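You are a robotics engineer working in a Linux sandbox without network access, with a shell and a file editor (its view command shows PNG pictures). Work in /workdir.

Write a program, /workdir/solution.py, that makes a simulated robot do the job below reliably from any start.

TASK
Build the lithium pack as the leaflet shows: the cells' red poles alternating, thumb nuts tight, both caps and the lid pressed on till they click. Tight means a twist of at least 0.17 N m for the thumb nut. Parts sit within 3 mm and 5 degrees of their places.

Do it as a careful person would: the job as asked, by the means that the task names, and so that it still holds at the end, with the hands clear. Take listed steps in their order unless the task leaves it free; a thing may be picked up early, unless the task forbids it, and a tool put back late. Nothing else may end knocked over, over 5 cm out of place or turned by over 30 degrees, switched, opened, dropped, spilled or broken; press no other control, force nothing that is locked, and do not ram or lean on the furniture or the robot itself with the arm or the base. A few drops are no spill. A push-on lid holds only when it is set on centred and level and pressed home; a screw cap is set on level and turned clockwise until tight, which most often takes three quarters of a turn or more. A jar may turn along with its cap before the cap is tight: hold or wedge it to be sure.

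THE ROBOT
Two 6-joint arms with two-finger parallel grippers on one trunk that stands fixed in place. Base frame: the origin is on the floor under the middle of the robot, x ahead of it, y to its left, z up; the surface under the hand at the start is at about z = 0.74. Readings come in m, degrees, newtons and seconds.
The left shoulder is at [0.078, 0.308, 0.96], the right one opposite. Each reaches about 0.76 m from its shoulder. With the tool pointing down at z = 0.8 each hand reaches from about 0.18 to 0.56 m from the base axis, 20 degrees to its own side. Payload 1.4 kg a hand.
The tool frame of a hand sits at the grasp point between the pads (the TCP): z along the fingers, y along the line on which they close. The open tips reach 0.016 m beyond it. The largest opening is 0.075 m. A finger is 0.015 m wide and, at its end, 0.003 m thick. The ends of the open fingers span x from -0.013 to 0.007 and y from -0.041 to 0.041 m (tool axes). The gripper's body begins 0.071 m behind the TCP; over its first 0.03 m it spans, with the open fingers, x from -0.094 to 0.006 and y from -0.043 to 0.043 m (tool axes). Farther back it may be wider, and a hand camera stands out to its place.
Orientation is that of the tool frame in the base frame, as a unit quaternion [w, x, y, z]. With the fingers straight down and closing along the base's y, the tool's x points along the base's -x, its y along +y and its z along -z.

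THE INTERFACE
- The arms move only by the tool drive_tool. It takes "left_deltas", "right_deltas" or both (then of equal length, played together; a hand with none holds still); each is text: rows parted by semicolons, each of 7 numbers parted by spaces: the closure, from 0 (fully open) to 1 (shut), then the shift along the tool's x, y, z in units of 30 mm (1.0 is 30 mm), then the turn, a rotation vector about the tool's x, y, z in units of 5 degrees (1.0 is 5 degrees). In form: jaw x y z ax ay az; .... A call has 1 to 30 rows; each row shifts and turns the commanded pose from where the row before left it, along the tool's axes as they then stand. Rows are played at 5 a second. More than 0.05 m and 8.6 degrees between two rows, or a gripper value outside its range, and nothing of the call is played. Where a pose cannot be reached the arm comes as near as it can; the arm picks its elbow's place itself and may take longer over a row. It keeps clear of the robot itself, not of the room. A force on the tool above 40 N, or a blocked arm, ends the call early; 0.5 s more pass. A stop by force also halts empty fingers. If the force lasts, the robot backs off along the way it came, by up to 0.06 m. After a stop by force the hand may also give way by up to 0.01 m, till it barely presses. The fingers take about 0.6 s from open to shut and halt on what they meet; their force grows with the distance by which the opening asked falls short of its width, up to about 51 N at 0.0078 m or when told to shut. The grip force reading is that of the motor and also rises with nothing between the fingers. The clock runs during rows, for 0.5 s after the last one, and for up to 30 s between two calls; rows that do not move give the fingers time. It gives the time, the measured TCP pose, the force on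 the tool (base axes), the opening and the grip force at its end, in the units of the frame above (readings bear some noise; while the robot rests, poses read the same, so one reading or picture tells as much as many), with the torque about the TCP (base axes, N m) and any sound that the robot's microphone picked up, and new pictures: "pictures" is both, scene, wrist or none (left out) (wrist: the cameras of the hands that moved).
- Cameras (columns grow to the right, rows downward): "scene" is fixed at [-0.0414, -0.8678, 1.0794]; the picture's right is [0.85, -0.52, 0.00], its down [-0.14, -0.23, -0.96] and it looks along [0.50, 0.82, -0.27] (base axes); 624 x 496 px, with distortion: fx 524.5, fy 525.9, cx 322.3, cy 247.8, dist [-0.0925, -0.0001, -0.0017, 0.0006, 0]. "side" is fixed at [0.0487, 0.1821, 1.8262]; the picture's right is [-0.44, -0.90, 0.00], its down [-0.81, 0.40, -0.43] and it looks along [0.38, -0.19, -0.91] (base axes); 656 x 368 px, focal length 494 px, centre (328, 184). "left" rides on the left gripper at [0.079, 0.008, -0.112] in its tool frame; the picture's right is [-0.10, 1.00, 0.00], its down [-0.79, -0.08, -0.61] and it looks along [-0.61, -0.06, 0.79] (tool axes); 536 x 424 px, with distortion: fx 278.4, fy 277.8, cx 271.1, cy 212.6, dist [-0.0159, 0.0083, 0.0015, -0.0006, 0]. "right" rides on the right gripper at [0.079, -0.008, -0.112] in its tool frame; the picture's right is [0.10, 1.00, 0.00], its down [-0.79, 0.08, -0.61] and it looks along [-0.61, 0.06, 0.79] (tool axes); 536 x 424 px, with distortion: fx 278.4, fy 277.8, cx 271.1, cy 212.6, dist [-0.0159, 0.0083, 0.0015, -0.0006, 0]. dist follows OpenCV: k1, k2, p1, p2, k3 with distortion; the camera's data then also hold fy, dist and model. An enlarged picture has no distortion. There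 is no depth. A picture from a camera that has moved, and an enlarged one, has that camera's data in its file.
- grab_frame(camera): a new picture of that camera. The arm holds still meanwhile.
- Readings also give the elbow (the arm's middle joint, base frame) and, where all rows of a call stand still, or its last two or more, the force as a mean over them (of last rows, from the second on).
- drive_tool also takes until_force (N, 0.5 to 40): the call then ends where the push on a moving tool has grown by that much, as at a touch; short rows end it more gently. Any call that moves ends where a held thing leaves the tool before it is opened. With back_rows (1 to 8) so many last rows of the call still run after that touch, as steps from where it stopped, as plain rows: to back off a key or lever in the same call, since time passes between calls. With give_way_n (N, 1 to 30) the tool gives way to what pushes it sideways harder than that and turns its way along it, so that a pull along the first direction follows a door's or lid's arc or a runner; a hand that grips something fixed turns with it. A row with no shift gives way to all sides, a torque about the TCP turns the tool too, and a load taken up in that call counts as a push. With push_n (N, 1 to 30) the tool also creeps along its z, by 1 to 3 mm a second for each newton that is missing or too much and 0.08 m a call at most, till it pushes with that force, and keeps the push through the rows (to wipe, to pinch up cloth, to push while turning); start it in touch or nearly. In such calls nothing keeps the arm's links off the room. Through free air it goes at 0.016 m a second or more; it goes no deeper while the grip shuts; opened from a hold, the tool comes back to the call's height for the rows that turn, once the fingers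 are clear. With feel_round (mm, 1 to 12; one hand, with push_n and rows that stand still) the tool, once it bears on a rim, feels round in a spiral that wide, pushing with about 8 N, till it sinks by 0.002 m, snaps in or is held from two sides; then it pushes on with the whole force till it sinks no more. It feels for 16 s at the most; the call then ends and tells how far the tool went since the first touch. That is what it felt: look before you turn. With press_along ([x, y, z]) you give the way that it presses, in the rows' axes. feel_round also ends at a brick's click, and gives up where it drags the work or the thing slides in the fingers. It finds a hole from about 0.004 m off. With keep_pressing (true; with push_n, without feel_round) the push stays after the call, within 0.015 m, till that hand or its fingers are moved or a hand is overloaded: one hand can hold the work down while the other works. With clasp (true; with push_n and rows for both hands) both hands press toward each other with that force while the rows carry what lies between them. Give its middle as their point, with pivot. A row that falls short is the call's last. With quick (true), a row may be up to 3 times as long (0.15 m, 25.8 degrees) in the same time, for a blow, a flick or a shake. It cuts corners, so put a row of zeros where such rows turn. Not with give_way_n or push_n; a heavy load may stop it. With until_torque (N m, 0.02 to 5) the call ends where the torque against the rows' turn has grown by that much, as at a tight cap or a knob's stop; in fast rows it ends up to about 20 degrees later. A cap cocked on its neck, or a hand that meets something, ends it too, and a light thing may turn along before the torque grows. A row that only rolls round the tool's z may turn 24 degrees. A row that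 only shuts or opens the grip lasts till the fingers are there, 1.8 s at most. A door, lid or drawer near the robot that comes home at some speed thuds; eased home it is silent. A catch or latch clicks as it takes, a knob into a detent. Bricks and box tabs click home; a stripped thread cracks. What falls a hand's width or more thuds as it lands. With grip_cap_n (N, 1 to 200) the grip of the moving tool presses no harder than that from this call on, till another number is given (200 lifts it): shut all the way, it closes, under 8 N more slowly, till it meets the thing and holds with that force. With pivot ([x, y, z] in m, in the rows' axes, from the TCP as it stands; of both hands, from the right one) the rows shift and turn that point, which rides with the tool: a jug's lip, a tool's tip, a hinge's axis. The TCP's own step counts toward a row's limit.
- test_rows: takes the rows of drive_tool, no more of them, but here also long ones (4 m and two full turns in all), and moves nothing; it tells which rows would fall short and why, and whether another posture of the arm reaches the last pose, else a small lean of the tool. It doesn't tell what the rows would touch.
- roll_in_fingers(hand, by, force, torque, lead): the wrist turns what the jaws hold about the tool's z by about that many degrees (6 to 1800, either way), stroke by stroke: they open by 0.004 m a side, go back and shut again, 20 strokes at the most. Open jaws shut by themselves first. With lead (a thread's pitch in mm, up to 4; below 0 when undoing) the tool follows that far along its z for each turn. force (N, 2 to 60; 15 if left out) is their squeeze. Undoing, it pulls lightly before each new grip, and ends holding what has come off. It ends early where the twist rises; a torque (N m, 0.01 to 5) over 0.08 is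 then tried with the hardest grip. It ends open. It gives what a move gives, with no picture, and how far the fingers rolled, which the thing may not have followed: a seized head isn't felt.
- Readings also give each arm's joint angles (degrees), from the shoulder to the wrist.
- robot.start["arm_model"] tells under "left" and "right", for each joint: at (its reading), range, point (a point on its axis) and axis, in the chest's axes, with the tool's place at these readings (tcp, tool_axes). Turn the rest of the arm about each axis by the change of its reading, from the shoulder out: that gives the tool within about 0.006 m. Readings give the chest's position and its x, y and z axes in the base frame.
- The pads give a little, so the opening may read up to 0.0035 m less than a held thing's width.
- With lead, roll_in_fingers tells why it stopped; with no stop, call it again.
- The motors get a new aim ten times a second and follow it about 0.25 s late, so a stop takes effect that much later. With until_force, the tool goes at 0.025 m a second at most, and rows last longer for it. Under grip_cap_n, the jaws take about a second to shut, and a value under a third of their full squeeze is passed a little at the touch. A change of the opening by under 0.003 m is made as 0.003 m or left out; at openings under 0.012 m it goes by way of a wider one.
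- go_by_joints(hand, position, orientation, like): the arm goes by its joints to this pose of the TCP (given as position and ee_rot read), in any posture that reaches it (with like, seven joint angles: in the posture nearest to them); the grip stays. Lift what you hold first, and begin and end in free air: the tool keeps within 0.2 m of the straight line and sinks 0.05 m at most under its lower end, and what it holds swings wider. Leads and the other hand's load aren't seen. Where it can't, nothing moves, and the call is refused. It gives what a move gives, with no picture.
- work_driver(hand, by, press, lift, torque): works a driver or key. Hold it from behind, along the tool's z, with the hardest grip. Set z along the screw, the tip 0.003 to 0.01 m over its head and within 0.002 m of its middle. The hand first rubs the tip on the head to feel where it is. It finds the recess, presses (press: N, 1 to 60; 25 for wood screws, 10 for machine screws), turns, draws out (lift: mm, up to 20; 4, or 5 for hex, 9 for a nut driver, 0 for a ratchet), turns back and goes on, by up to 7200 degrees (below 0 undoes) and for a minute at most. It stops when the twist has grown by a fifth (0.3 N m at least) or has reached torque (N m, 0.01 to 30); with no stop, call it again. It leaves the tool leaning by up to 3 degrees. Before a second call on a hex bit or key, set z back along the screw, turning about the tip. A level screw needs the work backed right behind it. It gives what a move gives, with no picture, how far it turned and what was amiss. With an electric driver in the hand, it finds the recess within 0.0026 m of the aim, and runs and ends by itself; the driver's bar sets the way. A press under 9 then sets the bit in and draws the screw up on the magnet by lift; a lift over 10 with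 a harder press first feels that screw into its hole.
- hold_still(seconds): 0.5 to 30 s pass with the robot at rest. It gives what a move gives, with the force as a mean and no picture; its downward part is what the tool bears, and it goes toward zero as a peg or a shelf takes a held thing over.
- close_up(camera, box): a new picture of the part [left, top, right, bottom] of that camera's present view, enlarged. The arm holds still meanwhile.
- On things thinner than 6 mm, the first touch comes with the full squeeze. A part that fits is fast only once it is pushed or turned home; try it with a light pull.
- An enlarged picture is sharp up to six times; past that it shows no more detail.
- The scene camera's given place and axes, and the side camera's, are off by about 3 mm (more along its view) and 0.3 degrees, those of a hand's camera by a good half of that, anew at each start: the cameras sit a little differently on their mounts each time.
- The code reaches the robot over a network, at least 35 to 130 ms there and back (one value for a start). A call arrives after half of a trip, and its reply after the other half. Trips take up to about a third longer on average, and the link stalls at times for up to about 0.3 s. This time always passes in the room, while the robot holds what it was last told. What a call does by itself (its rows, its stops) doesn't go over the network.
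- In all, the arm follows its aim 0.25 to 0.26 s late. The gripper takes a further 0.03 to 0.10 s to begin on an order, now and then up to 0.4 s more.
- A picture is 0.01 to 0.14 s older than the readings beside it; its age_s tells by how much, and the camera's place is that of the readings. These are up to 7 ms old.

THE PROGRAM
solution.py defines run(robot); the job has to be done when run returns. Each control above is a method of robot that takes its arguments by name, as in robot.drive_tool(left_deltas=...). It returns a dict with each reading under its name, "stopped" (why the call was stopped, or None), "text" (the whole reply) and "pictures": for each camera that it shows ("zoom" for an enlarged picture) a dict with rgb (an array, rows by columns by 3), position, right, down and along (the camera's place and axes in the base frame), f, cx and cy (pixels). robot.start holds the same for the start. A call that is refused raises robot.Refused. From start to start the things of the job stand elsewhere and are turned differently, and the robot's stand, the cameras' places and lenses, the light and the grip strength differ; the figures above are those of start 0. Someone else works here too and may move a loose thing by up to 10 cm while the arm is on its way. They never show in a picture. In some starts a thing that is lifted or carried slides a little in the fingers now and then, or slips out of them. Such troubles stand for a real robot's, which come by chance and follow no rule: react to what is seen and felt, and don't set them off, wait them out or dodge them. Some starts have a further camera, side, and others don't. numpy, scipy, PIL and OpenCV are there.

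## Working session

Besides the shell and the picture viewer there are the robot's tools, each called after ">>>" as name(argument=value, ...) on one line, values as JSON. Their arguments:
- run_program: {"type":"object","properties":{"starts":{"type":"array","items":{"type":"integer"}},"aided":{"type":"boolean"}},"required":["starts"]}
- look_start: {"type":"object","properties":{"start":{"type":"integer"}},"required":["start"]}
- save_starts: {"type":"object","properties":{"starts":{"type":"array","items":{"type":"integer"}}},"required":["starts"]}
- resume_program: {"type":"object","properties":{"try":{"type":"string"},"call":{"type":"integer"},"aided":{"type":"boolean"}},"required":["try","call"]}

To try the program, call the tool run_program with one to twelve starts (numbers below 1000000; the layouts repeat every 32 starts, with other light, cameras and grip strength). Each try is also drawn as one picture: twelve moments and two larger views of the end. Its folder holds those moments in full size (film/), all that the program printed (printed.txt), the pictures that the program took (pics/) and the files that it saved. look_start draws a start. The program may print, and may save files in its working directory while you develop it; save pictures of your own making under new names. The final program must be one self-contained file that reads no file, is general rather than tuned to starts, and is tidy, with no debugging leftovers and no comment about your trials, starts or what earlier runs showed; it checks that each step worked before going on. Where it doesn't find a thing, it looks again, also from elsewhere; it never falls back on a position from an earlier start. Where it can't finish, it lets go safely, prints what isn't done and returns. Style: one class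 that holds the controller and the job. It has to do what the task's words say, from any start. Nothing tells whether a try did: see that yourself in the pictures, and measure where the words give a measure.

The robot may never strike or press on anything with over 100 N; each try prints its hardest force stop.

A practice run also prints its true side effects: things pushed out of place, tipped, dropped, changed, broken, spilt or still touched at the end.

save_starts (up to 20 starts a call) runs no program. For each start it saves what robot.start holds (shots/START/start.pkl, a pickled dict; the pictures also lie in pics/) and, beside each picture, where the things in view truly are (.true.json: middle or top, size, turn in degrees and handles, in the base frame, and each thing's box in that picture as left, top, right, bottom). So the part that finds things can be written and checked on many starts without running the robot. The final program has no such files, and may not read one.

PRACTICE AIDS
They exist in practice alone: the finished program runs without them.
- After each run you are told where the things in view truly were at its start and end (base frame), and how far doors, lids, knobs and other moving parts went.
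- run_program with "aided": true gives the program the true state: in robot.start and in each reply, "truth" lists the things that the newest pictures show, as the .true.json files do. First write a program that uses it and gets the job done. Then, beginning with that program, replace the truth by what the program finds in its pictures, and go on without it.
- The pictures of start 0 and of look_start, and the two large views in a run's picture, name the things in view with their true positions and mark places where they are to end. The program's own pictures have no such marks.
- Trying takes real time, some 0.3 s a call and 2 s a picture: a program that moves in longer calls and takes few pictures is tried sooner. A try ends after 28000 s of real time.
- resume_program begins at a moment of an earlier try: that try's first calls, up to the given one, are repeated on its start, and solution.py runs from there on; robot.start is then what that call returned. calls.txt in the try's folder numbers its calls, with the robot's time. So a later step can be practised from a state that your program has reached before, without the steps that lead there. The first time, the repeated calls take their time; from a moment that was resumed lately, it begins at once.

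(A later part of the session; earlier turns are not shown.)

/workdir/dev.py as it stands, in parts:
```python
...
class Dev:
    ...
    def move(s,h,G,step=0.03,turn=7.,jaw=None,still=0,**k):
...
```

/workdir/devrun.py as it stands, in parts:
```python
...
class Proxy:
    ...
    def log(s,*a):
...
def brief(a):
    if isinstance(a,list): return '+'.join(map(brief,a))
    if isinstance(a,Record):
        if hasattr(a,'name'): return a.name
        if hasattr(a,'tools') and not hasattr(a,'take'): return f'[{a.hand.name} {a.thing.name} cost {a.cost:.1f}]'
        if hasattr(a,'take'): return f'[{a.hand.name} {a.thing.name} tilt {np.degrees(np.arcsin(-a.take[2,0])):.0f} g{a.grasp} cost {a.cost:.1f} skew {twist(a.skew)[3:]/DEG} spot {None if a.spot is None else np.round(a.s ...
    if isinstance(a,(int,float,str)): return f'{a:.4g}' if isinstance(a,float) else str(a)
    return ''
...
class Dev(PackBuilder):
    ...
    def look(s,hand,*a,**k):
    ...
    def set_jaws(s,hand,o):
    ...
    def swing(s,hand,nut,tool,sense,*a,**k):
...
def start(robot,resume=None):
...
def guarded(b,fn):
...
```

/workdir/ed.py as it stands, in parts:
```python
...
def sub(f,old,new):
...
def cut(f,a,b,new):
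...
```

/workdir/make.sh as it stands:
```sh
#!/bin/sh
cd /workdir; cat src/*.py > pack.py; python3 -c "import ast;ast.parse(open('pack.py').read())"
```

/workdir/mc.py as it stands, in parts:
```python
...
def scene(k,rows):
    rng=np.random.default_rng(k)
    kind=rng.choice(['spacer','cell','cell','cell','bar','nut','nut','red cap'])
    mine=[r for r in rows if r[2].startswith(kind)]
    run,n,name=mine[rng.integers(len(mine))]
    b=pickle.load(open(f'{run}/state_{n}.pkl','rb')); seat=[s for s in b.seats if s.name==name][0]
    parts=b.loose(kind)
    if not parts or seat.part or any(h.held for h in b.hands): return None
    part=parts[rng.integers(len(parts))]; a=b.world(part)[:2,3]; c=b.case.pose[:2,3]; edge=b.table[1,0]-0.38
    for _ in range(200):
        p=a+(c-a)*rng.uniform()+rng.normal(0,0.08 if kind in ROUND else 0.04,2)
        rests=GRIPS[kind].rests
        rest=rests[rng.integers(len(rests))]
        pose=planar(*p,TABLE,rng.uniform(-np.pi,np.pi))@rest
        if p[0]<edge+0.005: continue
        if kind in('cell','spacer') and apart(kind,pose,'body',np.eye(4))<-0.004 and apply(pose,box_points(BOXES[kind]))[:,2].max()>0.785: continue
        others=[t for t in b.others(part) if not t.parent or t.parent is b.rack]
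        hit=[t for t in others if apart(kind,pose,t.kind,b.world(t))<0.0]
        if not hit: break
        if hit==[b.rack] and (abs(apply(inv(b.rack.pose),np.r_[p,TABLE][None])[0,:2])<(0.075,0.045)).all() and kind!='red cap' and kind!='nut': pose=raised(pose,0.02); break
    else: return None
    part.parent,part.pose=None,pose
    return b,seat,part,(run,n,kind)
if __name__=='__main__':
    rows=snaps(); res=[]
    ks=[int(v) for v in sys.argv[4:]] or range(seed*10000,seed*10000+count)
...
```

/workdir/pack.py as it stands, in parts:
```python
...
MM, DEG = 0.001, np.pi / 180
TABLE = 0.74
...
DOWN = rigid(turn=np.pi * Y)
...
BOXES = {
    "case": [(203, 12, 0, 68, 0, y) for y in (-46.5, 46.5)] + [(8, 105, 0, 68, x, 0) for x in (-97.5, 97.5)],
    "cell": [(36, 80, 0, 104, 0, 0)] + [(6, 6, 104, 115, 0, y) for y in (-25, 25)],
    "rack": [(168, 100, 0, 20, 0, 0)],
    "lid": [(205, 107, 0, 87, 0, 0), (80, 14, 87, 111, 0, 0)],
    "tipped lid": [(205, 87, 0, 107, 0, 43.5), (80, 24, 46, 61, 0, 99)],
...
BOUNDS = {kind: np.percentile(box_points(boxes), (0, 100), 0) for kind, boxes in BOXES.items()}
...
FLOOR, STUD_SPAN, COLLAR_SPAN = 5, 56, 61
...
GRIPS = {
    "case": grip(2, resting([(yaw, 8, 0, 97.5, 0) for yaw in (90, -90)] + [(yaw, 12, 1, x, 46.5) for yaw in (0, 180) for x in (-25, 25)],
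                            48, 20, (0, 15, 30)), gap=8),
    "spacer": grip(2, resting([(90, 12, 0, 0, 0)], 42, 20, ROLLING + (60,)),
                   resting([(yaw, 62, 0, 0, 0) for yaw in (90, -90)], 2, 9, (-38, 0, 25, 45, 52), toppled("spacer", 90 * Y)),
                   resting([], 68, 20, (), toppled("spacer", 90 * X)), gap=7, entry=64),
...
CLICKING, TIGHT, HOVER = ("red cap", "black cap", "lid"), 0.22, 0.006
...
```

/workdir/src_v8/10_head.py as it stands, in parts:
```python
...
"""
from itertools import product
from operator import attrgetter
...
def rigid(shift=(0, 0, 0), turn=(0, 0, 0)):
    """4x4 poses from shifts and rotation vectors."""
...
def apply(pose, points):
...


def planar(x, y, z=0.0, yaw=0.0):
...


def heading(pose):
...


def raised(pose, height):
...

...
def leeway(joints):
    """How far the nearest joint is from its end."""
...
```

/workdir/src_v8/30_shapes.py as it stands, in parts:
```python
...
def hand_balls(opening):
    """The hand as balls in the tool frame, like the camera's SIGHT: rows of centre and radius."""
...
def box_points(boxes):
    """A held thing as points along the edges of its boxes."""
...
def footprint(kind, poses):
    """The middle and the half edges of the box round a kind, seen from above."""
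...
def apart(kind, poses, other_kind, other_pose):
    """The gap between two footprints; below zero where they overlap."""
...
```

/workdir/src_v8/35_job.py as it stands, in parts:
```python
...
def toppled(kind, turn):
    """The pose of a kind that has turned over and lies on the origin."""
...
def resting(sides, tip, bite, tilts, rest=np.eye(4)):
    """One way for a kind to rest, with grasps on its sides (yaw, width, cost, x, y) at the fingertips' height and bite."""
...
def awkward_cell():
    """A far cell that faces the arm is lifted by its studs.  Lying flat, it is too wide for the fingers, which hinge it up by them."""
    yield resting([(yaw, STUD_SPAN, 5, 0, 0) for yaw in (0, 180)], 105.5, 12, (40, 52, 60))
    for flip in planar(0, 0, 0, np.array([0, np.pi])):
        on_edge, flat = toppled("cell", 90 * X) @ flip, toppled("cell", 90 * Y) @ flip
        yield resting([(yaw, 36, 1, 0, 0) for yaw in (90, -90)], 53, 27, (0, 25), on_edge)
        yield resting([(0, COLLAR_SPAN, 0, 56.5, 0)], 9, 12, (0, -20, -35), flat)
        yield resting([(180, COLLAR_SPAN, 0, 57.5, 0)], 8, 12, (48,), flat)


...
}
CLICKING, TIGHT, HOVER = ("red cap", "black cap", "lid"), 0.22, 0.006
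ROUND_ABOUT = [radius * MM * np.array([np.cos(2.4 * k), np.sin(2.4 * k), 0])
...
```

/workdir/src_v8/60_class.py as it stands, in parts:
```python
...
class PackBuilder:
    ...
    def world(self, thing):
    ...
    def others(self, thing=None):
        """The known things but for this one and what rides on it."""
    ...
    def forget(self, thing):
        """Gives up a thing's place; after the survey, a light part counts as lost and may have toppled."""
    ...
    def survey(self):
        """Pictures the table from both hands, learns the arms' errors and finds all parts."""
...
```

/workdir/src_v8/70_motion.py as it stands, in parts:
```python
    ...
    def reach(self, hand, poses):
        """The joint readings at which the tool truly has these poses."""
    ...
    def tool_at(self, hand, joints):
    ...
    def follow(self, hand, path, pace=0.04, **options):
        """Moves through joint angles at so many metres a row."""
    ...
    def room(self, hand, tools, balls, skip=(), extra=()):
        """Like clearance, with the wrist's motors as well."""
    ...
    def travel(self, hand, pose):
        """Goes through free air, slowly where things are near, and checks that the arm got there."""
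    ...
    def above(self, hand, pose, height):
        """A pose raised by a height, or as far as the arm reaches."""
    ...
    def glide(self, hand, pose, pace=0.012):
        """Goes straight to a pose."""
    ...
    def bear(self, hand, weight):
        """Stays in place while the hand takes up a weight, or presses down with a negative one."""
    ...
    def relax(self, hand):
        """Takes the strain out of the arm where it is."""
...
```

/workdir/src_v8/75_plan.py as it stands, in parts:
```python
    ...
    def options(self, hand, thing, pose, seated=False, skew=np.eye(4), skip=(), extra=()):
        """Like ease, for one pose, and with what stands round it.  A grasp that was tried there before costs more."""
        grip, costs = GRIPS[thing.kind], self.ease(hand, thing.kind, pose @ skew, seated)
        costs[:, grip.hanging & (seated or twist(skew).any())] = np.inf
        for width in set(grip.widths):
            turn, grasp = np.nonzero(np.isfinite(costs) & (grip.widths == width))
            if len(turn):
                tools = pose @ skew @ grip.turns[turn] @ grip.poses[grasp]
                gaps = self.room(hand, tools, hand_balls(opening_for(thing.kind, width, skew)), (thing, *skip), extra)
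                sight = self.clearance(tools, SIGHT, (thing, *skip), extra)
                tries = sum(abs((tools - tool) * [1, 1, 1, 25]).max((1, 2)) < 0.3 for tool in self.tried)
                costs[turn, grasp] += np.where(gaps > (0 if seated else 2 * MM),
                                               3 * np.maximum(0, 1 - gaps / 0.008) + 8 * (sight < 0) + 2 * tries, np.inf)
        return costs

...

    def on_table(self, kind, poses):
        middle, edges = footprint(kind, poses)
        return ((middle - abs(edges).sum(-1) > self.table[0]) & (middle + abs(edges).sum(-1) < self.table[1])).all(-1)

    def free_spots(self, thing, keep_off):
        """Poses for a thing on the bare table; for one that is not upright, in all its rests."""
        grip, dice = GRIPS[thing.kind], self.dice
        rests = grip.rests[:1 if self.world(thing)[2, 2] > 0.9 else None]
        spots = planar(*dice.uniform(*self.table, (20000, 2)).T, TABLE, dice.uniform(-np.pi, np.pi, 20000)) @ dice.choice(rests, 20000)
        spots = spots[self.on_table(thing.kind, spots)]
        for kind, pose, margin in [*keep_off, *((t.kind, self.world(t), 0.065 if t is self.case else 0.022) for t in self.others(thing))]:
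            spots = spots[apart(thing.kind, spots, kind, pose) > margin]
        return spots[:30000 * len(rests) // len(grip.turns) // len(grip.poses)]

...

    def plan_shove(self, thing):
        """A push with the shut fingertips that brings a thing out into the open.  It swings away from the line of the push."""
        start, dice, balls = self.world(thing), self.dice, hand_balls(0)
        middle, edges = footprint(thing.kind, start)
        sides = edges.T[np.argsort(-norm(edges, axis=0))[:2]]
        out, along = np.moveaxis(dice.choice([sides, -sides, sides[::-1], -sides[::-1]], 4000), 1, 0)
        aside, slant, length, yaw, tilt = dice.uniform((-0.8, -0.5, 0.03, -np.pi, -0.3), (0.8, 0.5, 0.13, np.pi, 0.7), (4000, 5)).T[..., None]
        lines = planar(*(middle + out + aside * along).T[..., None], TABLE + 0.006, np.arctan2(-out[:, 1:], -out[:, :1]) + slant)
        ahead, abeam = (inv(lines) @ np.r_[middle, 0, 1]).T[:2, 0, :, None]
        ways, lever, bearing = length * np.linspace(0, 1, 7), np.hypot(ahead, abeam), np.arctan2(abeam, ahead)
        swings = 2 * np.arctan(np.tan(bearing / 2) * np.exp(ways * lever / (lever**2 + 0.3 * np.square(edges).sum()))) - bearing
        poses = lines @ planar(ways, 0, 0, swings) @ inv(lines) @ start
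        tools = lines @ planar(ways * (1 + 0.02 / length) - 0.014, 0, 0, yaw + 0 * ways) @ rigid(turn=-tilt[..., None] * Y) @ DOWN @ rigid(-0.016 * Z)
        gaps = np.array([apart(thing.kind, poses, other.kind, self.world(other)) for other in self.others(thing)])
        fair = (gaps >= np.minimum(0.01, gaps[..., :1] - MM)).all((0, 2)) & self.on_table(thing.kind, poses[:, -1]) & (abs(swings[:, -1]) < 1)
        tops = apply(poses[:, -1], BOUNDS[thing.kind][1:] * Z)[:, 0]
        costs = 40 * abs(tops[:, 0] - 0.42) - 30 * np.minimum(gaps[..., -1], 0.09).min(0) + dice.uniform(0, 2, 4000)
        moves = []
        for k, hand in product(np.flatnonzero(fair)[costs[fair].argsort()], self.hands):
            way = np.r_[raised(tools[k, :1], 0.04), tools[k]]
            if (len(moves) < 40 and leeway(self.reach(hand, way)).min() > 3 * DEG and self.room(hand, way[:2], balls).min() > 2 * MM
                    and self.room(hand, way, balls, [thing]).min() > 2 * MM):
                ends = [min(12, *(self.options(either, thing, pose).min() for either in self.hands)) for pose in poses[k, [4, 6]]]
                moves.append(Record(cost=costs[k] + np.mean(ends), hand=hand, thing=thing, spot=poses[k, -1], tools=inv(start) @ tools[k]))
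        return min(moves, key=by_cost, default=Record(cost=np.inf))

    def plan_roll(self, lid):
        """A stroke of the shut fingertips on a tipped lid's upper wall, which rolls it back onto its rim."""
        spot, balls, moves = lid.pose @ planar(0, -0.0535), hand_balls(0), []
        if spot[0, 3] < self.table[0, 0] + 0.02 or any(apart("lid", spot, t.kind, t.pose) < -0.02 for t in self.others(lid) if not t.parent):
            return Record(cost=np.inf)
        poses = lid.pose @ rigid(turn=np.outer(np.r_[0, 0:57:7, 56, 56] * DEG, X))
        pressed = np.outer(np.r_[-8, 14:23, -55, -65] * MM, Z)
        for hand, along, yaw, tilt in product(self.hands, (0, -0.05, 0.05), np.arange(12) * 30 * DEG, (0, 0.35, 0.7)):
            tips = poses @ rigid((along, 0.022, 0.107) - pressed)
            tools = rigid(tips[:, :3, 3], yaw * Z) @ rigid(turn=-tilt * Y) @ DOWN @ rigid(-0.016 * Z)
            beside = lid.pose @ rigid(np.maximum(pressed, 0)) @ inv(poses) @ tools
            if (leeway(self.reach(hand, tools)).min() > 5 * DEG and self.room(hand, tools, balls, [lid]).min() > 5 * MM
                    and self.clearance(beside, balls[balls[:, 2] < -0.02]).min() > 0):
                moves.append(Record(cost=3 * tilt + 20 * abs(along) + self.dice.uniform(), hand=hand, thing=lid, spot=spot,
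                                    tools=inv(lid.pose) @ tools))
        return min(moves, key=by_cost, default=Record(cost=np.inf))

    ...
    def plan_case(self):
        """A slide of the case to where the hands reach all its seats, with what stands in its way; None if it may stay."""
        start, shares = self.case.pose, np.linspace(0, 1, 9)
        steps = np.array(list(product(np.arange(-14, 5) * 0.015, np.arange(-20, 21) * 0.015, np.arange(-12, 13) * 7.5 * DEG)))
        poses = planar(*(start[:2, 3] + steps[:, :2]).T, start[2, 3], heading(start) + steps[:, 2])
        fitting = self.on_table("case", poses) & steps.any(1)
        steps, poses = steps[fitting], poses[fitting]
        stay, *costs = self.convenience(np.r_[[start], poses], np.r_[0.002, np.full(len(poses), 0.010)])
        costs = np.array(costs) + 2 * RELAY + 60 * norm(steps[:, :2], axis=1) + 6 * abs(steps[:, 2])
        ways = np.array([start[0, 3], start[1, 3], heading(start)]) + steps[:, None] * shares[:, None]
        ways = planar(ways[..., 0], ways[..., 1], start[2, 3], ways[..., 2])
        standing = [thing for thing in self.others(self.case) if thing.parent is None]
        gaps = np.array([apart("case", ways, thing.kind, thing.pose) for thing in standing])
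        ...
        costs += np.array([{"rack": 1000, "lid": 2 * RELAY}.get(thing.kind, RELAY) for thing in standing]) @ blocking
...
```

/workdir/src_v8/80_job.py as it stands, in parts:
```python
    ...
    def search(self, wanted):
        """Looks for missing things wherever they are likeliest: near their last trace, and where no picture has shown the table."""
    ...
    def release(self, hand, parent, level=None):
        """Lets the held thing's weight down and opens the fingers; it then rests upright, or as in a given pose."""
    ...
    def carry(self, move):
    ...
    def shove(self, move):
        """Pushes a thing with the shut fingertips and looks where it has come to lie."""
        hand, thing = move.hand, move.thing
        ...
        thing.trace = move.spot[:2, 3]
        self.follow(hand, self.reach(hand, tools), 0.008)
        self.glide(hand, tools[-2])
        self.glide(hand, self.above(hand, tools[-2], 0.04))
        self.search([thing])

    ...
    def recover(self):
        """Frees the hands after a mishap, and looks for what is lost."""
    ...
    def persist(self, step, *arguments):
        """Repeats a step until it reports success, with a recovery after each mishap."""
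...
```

View /workdir/tmp/a.png

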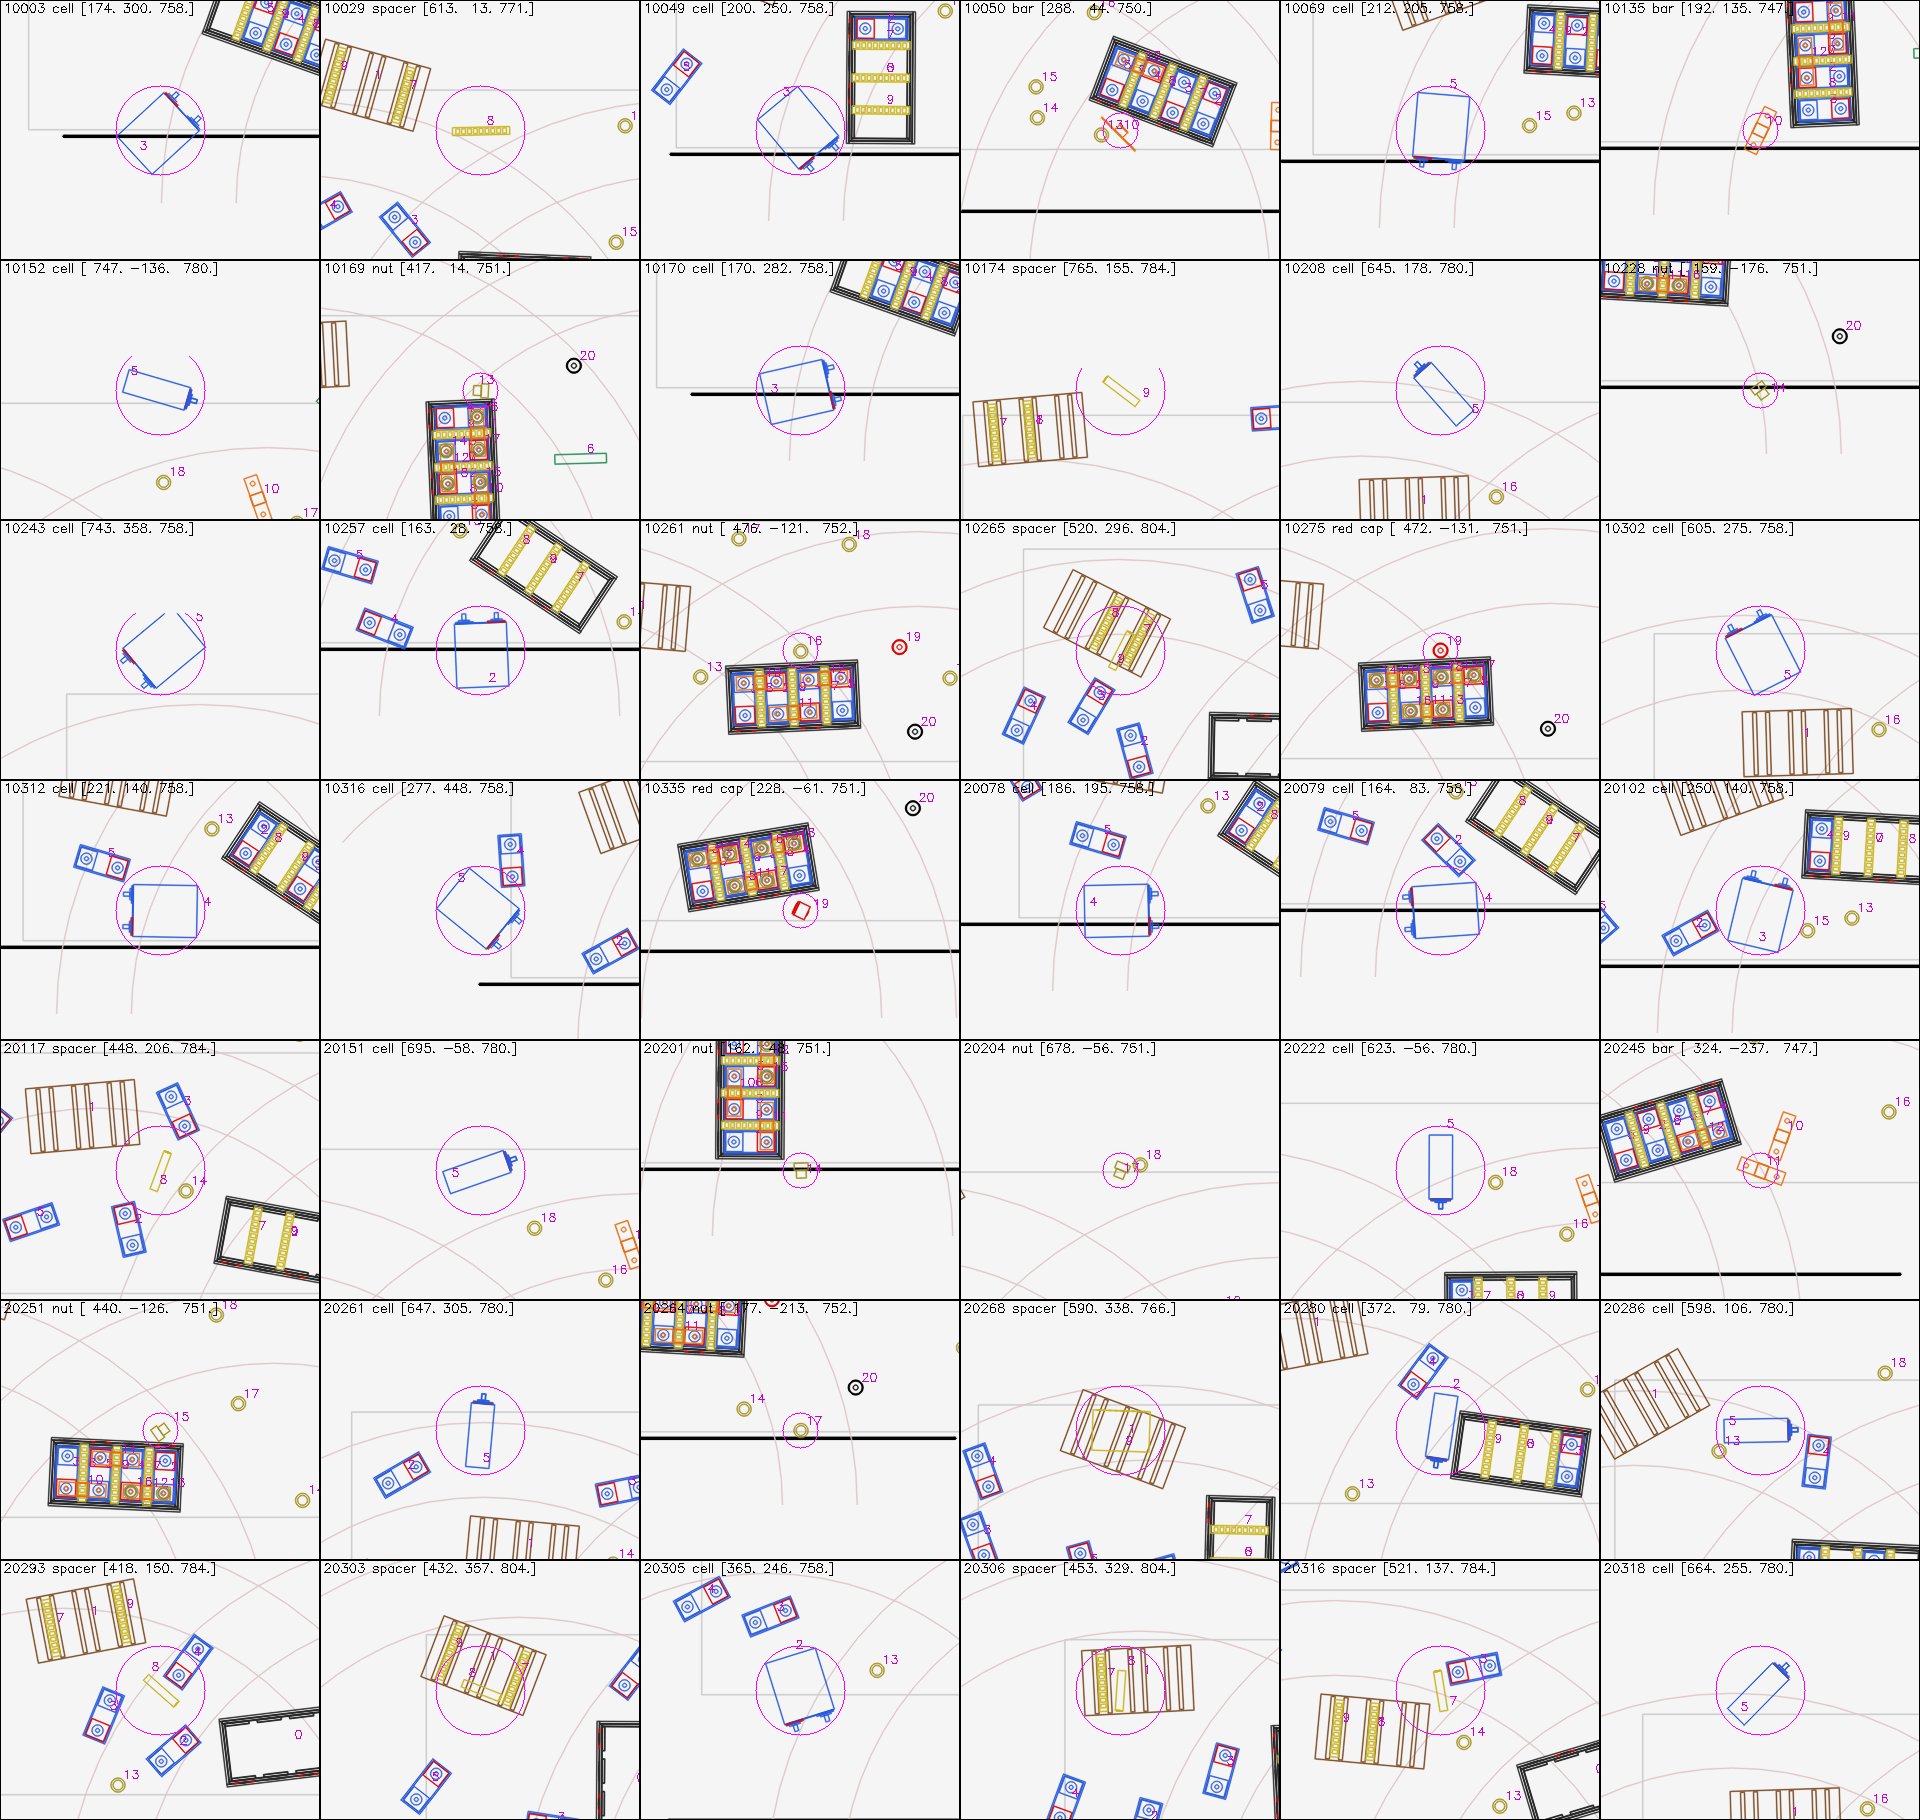

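```bash
cd /workdir && cat ed.py && cat > p1.py <<'E'
from ed import *
cut('75_plan','    def on_table(self','    def free_spots','''    def overhang(self, kind, poses):
        """How far a kind sticks out of the usable table top."""
        middle, edges = footprint(kind, poses)
        return (abs(middle - self.table.mean(0)) + abs(edges).sum(-1) - np.ptp(self.table, axis=0) / 2).max(-1)

''')
sub('75_plan','spots = spots[self.on_table(thing.kind, spots)]','spots = spots[self.overhang(thing.kind, spots) < 0]')
sub('75_plan','fitting = self.on_table("case", poses) & steps.any(1)','fitting = (self.overhang("case", poses) < 0) & steps.any(1)')
cut('75_plan','    def plan_shove','    def plan_roll','''    def strokes(self, thing, count):
        """Random strokes of the shut fingertips that push a thing's side, or press on a flat one and drag it.

        The thing swings away from the line of the stroke."""
        start, dice, (low, high) = self.world(thing), self.dice, BOUNDS[thing.kind]
        middle, edges = apply(start, (low + high)[None] / 2)[0], (start[:3, :3] * (high - low) / 2).T
        *sides, up = edges[abs(start[2, :3]).argsort()]
        out, along = np.moveaxis(dice.choice(np.multiply.outer((1, -1), [sides, sides[::-1]]).reshape(4, 2, 3), count), 1, 0)
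        inset, aside, slant, length, yaw, tilt = dice.uniform((0, -0.8, -0.7, 0.03, -np.pi, -0.65), (1, 0.8, 0.7, 0.13, np.pi, 0.85), (count, 6)).T[..., None]
        drag = (inset < 0.5) & (2 * norm(up) < norm(sides, axis=1).min())
        x, y, z = (middle + out * np.where(drag, 2.8 * inset - 0.7, 1) + aside * along + abs(up[2]) * np.where(drag, Z, -Z)).T[..., None]
        lines = planar(x, y, np.maximum(z, TABLE) + 0.006 * ~drag, np.arctan2(-out[:, 1:2], -out[:, :1]) + slant)
        ahead, abeam = (inv(lines) @ np.r_[middle, 1]).T[:2, 0, :, None]
        ways, lever, bearing = length * np.linspace(0, 1, 7), np.hypot(ahead, abeam), np.arctan2(abeam, ahead)
        swings = 2 * np.arctan(np.tan(bearing / 2) * np.exp(ways * lever / (lever**2 + 0.3 * np.square(sides).sum()))) - bearing
        tips = planar(ways * (1 + 0.02 / length) - 0.014 * ~drag, 0, 0, yaw + 0 * ways)
        return Record(poses=lines @ planar(ways, 0, 0, swings) @ inv(lines) @ start, drag=drag[:, 0],
                      tools=lines @ tips @ rigid(turn=-tilt[..., None] * Y) @ DOWN @ rigid(-0.016 * Z),
                      doubt=(3 * drag + 4 * slant**2 * ~drag + swings[:, -1:]**2)[:, 0])

    def plan_shove(self, thing):
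        """The stroke that best brings a thing out into the open."""
        strokes, balls, moves = self.strokes(thing, 15000), hand_balls(0), []
        poses, ways = strokes.poses, np.concatenate([raised(strokes.tools[:, :1], 0.04), strokes.tools], 1)
        gaps = np.array([apart(thing.kind, poses, other.kind, self.world(other)) for other in self.others(thing)])
        overhang = self.overhang(thing.kind, poses)
        fair = (gaps >= np.minimum(0.01, gaps[..., :1] - MM)).all((0, 2)) & (overhang[:, -1] < np.maximum(0, overhang[:, 0] - 0.015))
        tops = apply(poses[:, -1], BOUNDS[thing.kind][1:] * Z)[:, 0]
        costs = 40 * abs(tops[:, 0] - 0.42) - 30 * np.minimum(gaps[..., -1], 0.09).min(0) + strokes.doubt + self.dice.uniform(0, 2, len(poses))
        for hand in self.hands:
            good = np.flatnonzero(fair)[costs[fair].argsort()]
            good = good[leeway(self.reach(hand, ways[good])).min(1) > 3 * DEG] if len(good) else good
            clear = (k for k in good if self.room(hand, raised(ways[k, :2], 0.004 * strokes.drag[k]), balls).min() > 2 * MM
                     and self.room(hand, ways[k], balls, [thing]).min() > 2 * MM)
            for k in islice(clear, 20):
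                ends = [min(12, *(self.options(either, thing, pose).min() for either in self.hands)) for pose in poses[k, [4, 6]]]
                moves.append(Record(cost=costs[k] + np.mean(ends), hand=hand, thing=thing, spot=poses[k, -1], press=DRAG * strokes.drag[k],
                                    tools=inv(self.world(thing)) @ strokes.tools[k]))
        return min(moves, key=by_cost, default=Record(cost=np.inf))

''')
sub('75_plan','hand=hand, thing=lid, spot=spot,\n','hand=hand, thing=lid, spot=spot, press=0,\n')
sub('10_head','from itertools import product','from itertools import islice, product')
sub('35_job','CLICKING, TIGHT, HOVER = ("red cap", "black cap", "lid"), 0.22, 0.006','CLICKING, TIGHT, HOVER, DRAG = ("red cap", "black cap", "lid"), 0.22, 0.006, 12.0')
sub('80_job','''        self.follow(hand, self.reach(hand, tools), 0.008)
        self.glide(hand, tools[-2])
        self.glide(hand, self.above(hand, tools[-2], 0.04))
''','''        try:
            self.bear(hand, -move.press)
            self.follow(hand, self.reach(hand, tools), 0.008)
        finally:
            hand.weight = 0.0
        back = tools[-1 if move.press else -2]
        self.glide(hand, back)
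        self.glide(hand, self.above(hand, back, 0.04))
''')
sub('80_job','"""Pushes a thing with the shut fingertips and looks where it has come to lie."""','"""Pushes or drags a thing with the shut fingertips and looks where it has come to lie."""')
sub('35_job','''    yield resting([(yaw, STUD_SPAN, 5, 0, 0) for yaw in (0, 180)], 105.5, 12, (40, 52, 60))
''','''    for cost, tilts in ((5, (40, 52, 60)), (10, (-20, 0, 20))):
        yield resting([(yaw, STUD_SPAN, cost, 0, 0) for yaw in (0, 180)], 105.5, 12, tilts)
''')
sub('35_job','"""A far cell that faces the arm is lifted by its studs.','"""A cell whose sides are out of reach is lifted by its studs.')
E
python3 p1.py && grep -n "on_table" src/*.py; ./make.sh
python3 - <<'E'
import re
s=open('/workdir/mc.py').read()
s=s.replace("    part.parent,part.pose=None,pose\n","    part.parent,part.pose=None,pose\n    for t in parts:\n        if t is not part: t.known=False\n")
open('/workdir/mc.py','w').write(s)
E
L=$(cat tmp/none.txt); A=$(echo $L | tr ' ' '\n' | awk 'NR%2==0'); B=$(echo $L | tr ' ' '\n' | awk 'NR%2==1'); (python3 mc.py 0 0 tmp/x.pkl $A > tmp/a1.txt 2>&1 &); python3 mc.py 0 0 tmp/y.pkl $B > tmp/a2.txt 2>&1; sleep 8; cat tmp/a1.txt tmp/a2.txt | sort | sed 's/np.str_//; s/runs.//'
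```

```text
"""tiny edit helper: sub(file, old, new); cut(file, first, last_exclusive, new)"""
def sub(f,old,new):
    p=f'/workdir/src/{f}.py'; s=open(p).read(); assert s.count(old)==1,(f,old,s.count(old)); open(p,'w').write(s.replace(old,new))
def cut(f,a,b,new):
    p=f'/workdir/src/{f}.py'; s=open(p).read(); assert s.count(a)==1,(f,a,s.count(a)); i=s.index(a); j=s.index(b,i+1) if b else len(s)
    open(p,'w').write(s[:i]+new+s[j:])
10003 ('042_start164', 180, ('cell')) shove [135. 343. 758.] up [1.0, 0.0, 0.0] 4.5s
10029 ('041_start133', 110, ('spacer')) shove [613.  13. 740.] up [0.0, 0.0, 1.0] 3.1s
10049 ('042_start161', 141, ('cell')) shove [245. 287. 758.] up [-1.0, 0.0, 0.0] 3.5s
10050 ('041_start154', 348, ('bar')) none [283.  49. 750.] up [0.0, 1.0, 0.0] 1.8s
10069 ('042_start170', 225, ('cell')) shove [269. 201. 758.] up [-1.0, 0.0, 0.0] 6.0s
10135 ('041_start156', 403, ('bar')) shove [192. 135. 754.] up [0.0, 0.0, -1.0] 7.5s
10152 ('041_start157', 249, ('cell')) none [763. -81. 780.] up [0.0, -1.0, 0.0] 1.5s
10169 ('041_start156', 903, ('nut')) shove [417.  26. 751.] up [-1.0, 0.0, 0.0] 11.0s
10170 ('042_start164', 180, ('cell')) shove [157. 338. 758.] up [-1.0, 0.0, 0.0] 6.5s
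10174 ('041_start157', 109, ('spacer')) none [746. 131. 784.] up [0.0, 1.0, 0.0] 1.6s
10208 ('041_start128', 223, ('cell')) shove [602. 140. 780.] up [0.0, 1.0, 0.0] 2.3s
10228 ('042_start170', 697, ('nut')) none [ 149. -183.  751.] up [-1.0, 0.0, 0.0] 11.2s
10243 ('041_start153', 312, ('cell')) none [780. 314. 758.] up [-1.0, 0.0, 0.0] 1.9s
10257 ('042_start171', 138, ('cell')) shove [105.  25. 758.] up [-1.0, 0.0, 0.0] 5.5s
10261 ('041_start158', 455, ('nut')) shove [ 476. -121.  764.] up [-0.0, 0.0, -1.0] 8.3s
10265 ('041_start152', 90, ('spacer')) relay [492. 310. 804.] up [0.0, 1.0, 0.0] 0.8s
10275 ('041_start158', 893, ('red cap')) shove [ 472. -131.  762.] up [-0.0, 0.0, -1.0] 9.4s
10302 ('042_start160', 286, ('cell')) shove [554. 249. 758.] up [1.0, 0.0, 0.0] 1.7s
10312 ('042_start171', 199, ('cell')) shove [220.  82. 758.] up [1.0, 0.0, 0.0] 4.8s
10316 ('042_start170', 138, ('cell')) shove [313. 493. 758.] up [-1.0, 0.0, 0.0] 2.0s
10335 ('042_start169', 1058, ('red cap')) none [223. -71. 751.] up [-1.0, 0.0, 0.0] 3.8s
20078 ('042_start171', 170, ('cell')) shove [184. 252. 758.] up [-1.0, 0.0, 0.0] 4.6s
20079 ('042_start171', 138, ('cell')) shove [168.  26. 758.] up [-1.0, 0.0, 0.0] 6.4s
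20102 ('042_start170', 159, ('cell')) shove [194. 154. 758.] up [-1.0, 0.0, 0.0] 4.2s
20117 ('042_start163', 121, ('spacer')) shove [419. 217. 784.] up [0.0, 1.0, 0.0] 6.8s
20151 ('041_start157', 389, ('cell')) shove [676.  -3. 780.] up [0.0, 1.0, 0.0] 1.7s
20201 ('042_start161', 561, ('nut')) none [150.  48. 751.] up [-1.0, 0.0, 0.0] 8.6s
20204 ('042_start168', 654, ('nut')) shove [667. -52. 751.] up [-1.0, 0.0, 0.0] 1.7s
20222 ('041_start157', 297, ('cell')) shove [681. -56. 780.] up [0.0, -1.0, 0.0] 3.3s
20245 ('041_start153', 382, ('bar')) shove [ 324. -237.  754.] up [0.0, 0.0, -1.0] 2.5s
20251 ('042_start165', 651, ('nut')) shove [ 447. -135.  751.] up [-1.0, 0.0, 0.0] 9.9s
20261 ('041_start153', 173, ('cell')) shove [589. 310. 780.] up [0.0, -1.0, 0.0] 2.5s
20264 ('042_start170', 455, ('nut')) shove [ 177. -213.  764.] up [-0.0, 0.0, -1.0] 8.2s
20268 ('042_start166', 119, ('spacer')) shove [559. 339. 766.] up [-1.0, 0.0, 0.0] 1.9s
20280 ('042_start167', 196, ('cell')) shove [429.  71. 780.] up [0.0, -1.0, 0.0] 6.0s
20286 ('042_start168', 343, ('cell')) shove [597. 164. 780.] up [0.0, -1.0, 0.0] 2.6s
20293 ('041_start135', 100, ('spacer')) none [439. 173. 784.] up [0.0, 1.0, 0.0] 3.9s
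20303 ('042_start161', 28, ('spacer')) relay [444. 386. 804.] up [0.0, 1.0, 0.0] 0.5s
20305 ('041_start157', 249, ('cell')) shove [419. 264. 758.] up [-1.0, 0.0, 0.0] 2.0s
20306 ('041_start156', 192, ('spacer')) relay [484. 327. 804.] up [0.0, 1.0, 0.0] 0.7s
20316 ('041_start153', 84, ('spacer')) relay [490. 132. 784.] up [0.0, 1.0, 0.0] 0.7s
20318 ('041_start128', 223, ('cell')) shove [623. 296. 780.] up [0.0, 1.0, 0.0] 1.9s
```

```bash
cd /workdir && python3 - <<'E'
from ed import *
sub('35_job','53, 27, (0, 25), on_edge)','53, 27, (0, 25, 50), on_edge)')
sub('75_plan','''                costs[turn, grasp] += np.where(gaps > (0 if seated else 2 * MM),
''','''                costs[turn, grasp] += np.where(gaps > 0 if seated else (gaps > 2 * MM) & (tries < 3),
''')
sub('75_plan','A grasp that was tried there before costs more."""','A grasp that was tried there before costs more, or is given up."""')
E
./make.sh; cat > chaos2.py <<'E'
"""practice only: lays parts into awkward places, to exercise the recovery"""
from devrun import *
class Awkward(Dev):
    only=None
    def loose(s,kind=None):
        if s.only and kind==s.only.kind: return [t for t in super().loose(kind) if t not in s.spare]
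        return super().loose(kind)
    def dump(s,kind,region,lean,onrack=False):
        best=None
        for part in s.loose(kind):
            takes,skew=s.takes(part)
            for hand,take in zip(s.hands,takes):
                for g in np.argsort(take.min(0))[:3]:
                    if not take.min(0)[g]<6 or GRIPS[kind].hanging[g] or abs(skew-np.eye(4)).max()>0: continue
                    for _ in range(300):
                        x,y,yaw=region()
                        pose=planar(x,y,TABLE,yaw)@rigid(turn=lean*DEG*Y)
                        low=apply(pose,box_points(BOXES[kind]))[:,2].min()
                        pose=raised(pose,TABLE-low+(0.025 if onrack else 0.006))
                        flat=planar(x,y,TABLE,yaw)@(planar(0.07,0)@toppled(kind,90*Y) if kind=='cell' and lean else np.eye(4))
                        if any(apart(kind,p,t.kind,s.world(t))<0.008 for p in(pose,flat) for t in s.others(part) if not(onrack and t is s.rack)): continue
                        tool=pose@GRIPS[kind].poses[g]
                        if leeway(s.reach(hand,np.array([tool,raised(tool,0.05)]))).min()>5*DEG and s.room(hand,np.array([tool,raised(tool,0.05)]),hand_balls(0.06 if kind=='cell' else 0.032),[part]).min()>0.001:
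                            turn=take[:,g].argmin()
                            move=Record(cost=take.min(0)[g],hand=hand,thing=part,spot=None,skew=skew,grasp=g,take=GRIPS[kind].turns[turn]@GRIPS[kind].poses[g],tool=tool)
                            if not best or move.cost<best.cost: best=move
                            break
            if best and best.cost<2: break
        if not best: s.robot.log('NODUMP',kind); return None
        hand,part=best.hand,best.thing
        s.carry(best); s.travel(hand,raised(best.tool,0.04)); s.glide(hand,best.tool); s.relax(hand)
        s.set_jaws(hand,0.06 if kind=='cell' else 0.032); s.forget(part); hand.held=None
        s.glide(hand,s.above(hand,hand.pose,0.05)); s.look(hand); s.search([part])
        s.robot.log('RESTS',part.name,part.known,part.pose[:3,3]/MM,'axis',part.pose[:3,2])
        return part
    def tighten(s,hand,seat):
        s.swing(hand,seat.part,s.tool_at(hand,hand.wanted),1,100,until_torque=TIGHT); s.release(hand,s.case); seat.fast=True
    def build(s):
        k=int(os.getcwd().split('_start')[-1]); u=np.random.default_rng(k+int(os.path.basename(os.getcwd())[:3])*1000).uniform
        s.survey(); s.search(s.things); s.persist(s.bring_case)
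        for seat in s.seats[:3]: s.persist(s.fill,seat)
        edge=s.table[1,0]-0.38; rack=s.rack.pose
        def on_rack():
            yaw=u(-1,1); return (*(rack[:2,3]+u(-0.02,0.02,2)-0.07*np.array([np.cos(yaw),np.sin(yaw)])),yaw)
        def near_flat():
            yaw=np.pi+u(-1.5,1.5); return (u(0.2,0.22)-0.07*np.cos(yaw),u(-0.4,0.4),yaw)
        def far_flat():
            yaw=u(-1,1); return (u(0.47,0.53),u(-0.4,0.4),yaw)
        def near_up(): return (u(0.184,0.188),u(-0.4,0.4),np.pi*(u()<0.5))
        plans=[(on_rack,35,True),(near_flat if edge<0.17 else far_flat,35,False),(far_flat,35,False),(on_rack,35,True)]
        for seat,(region,lean,onrack) in zip(s.seats[3:7],plans[k%3:]+plans[:k%3]):
            try:
                s.only=None; s.robot.log('SCENE',region.__name__); part=s.dump('cell',region,lean,onrack)
                s.spare=[t for t in s.loose('cell') if t is not part]; s.only=part
            except RuntimeError as e: s.robot.log('DUMPFAIL',e); s.persist(lambda:s.recover() or True)
            try: s.persist(s.fill,seat); s.robot.log('FILLED',seat.name)
            except RuntimeError as e:
                s.robot.log('GIVEUP',seat.name,e); print('gave up',seat.name); s.persist(lambda:s.recover() or True)
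                break
        s.persist(s.clear_hands)
def run(robot):
    b=Awkward(Proxy(robot)); guarded(b,b.build)
E
python3 - <<'E'
s=open('/workdir/devrun.py').read()
s=s.replace("""return f'[{a.hand.name} {a.thing.name} cost {a.cost:.1f}]'""","""return f'[{a.hand.name} {a.thing.name} cost {a.cost:.1f} press {a.press} from {a.thing.pose[:3,3]/MM} to {a.spot[:3,3]/MM} yaw {heading(a.thing.pose)/DEG:.0f} {heading(a.spot)/DEG:.0f}]'""")
open('/workdir/devrun.py','w').write(s)
E
cat dev_solution.py; printf 'import sys; sys.path.insert(0,"/workdir")\nimport chaos2\nrun=chaos2.run\n' > solution.py
```

```text
import sys; sys.path.insert(0,'/workdir')
import devrun
def run(robot):
    b=devrun.start(robot); devrun.guarded(b,b.build)
```

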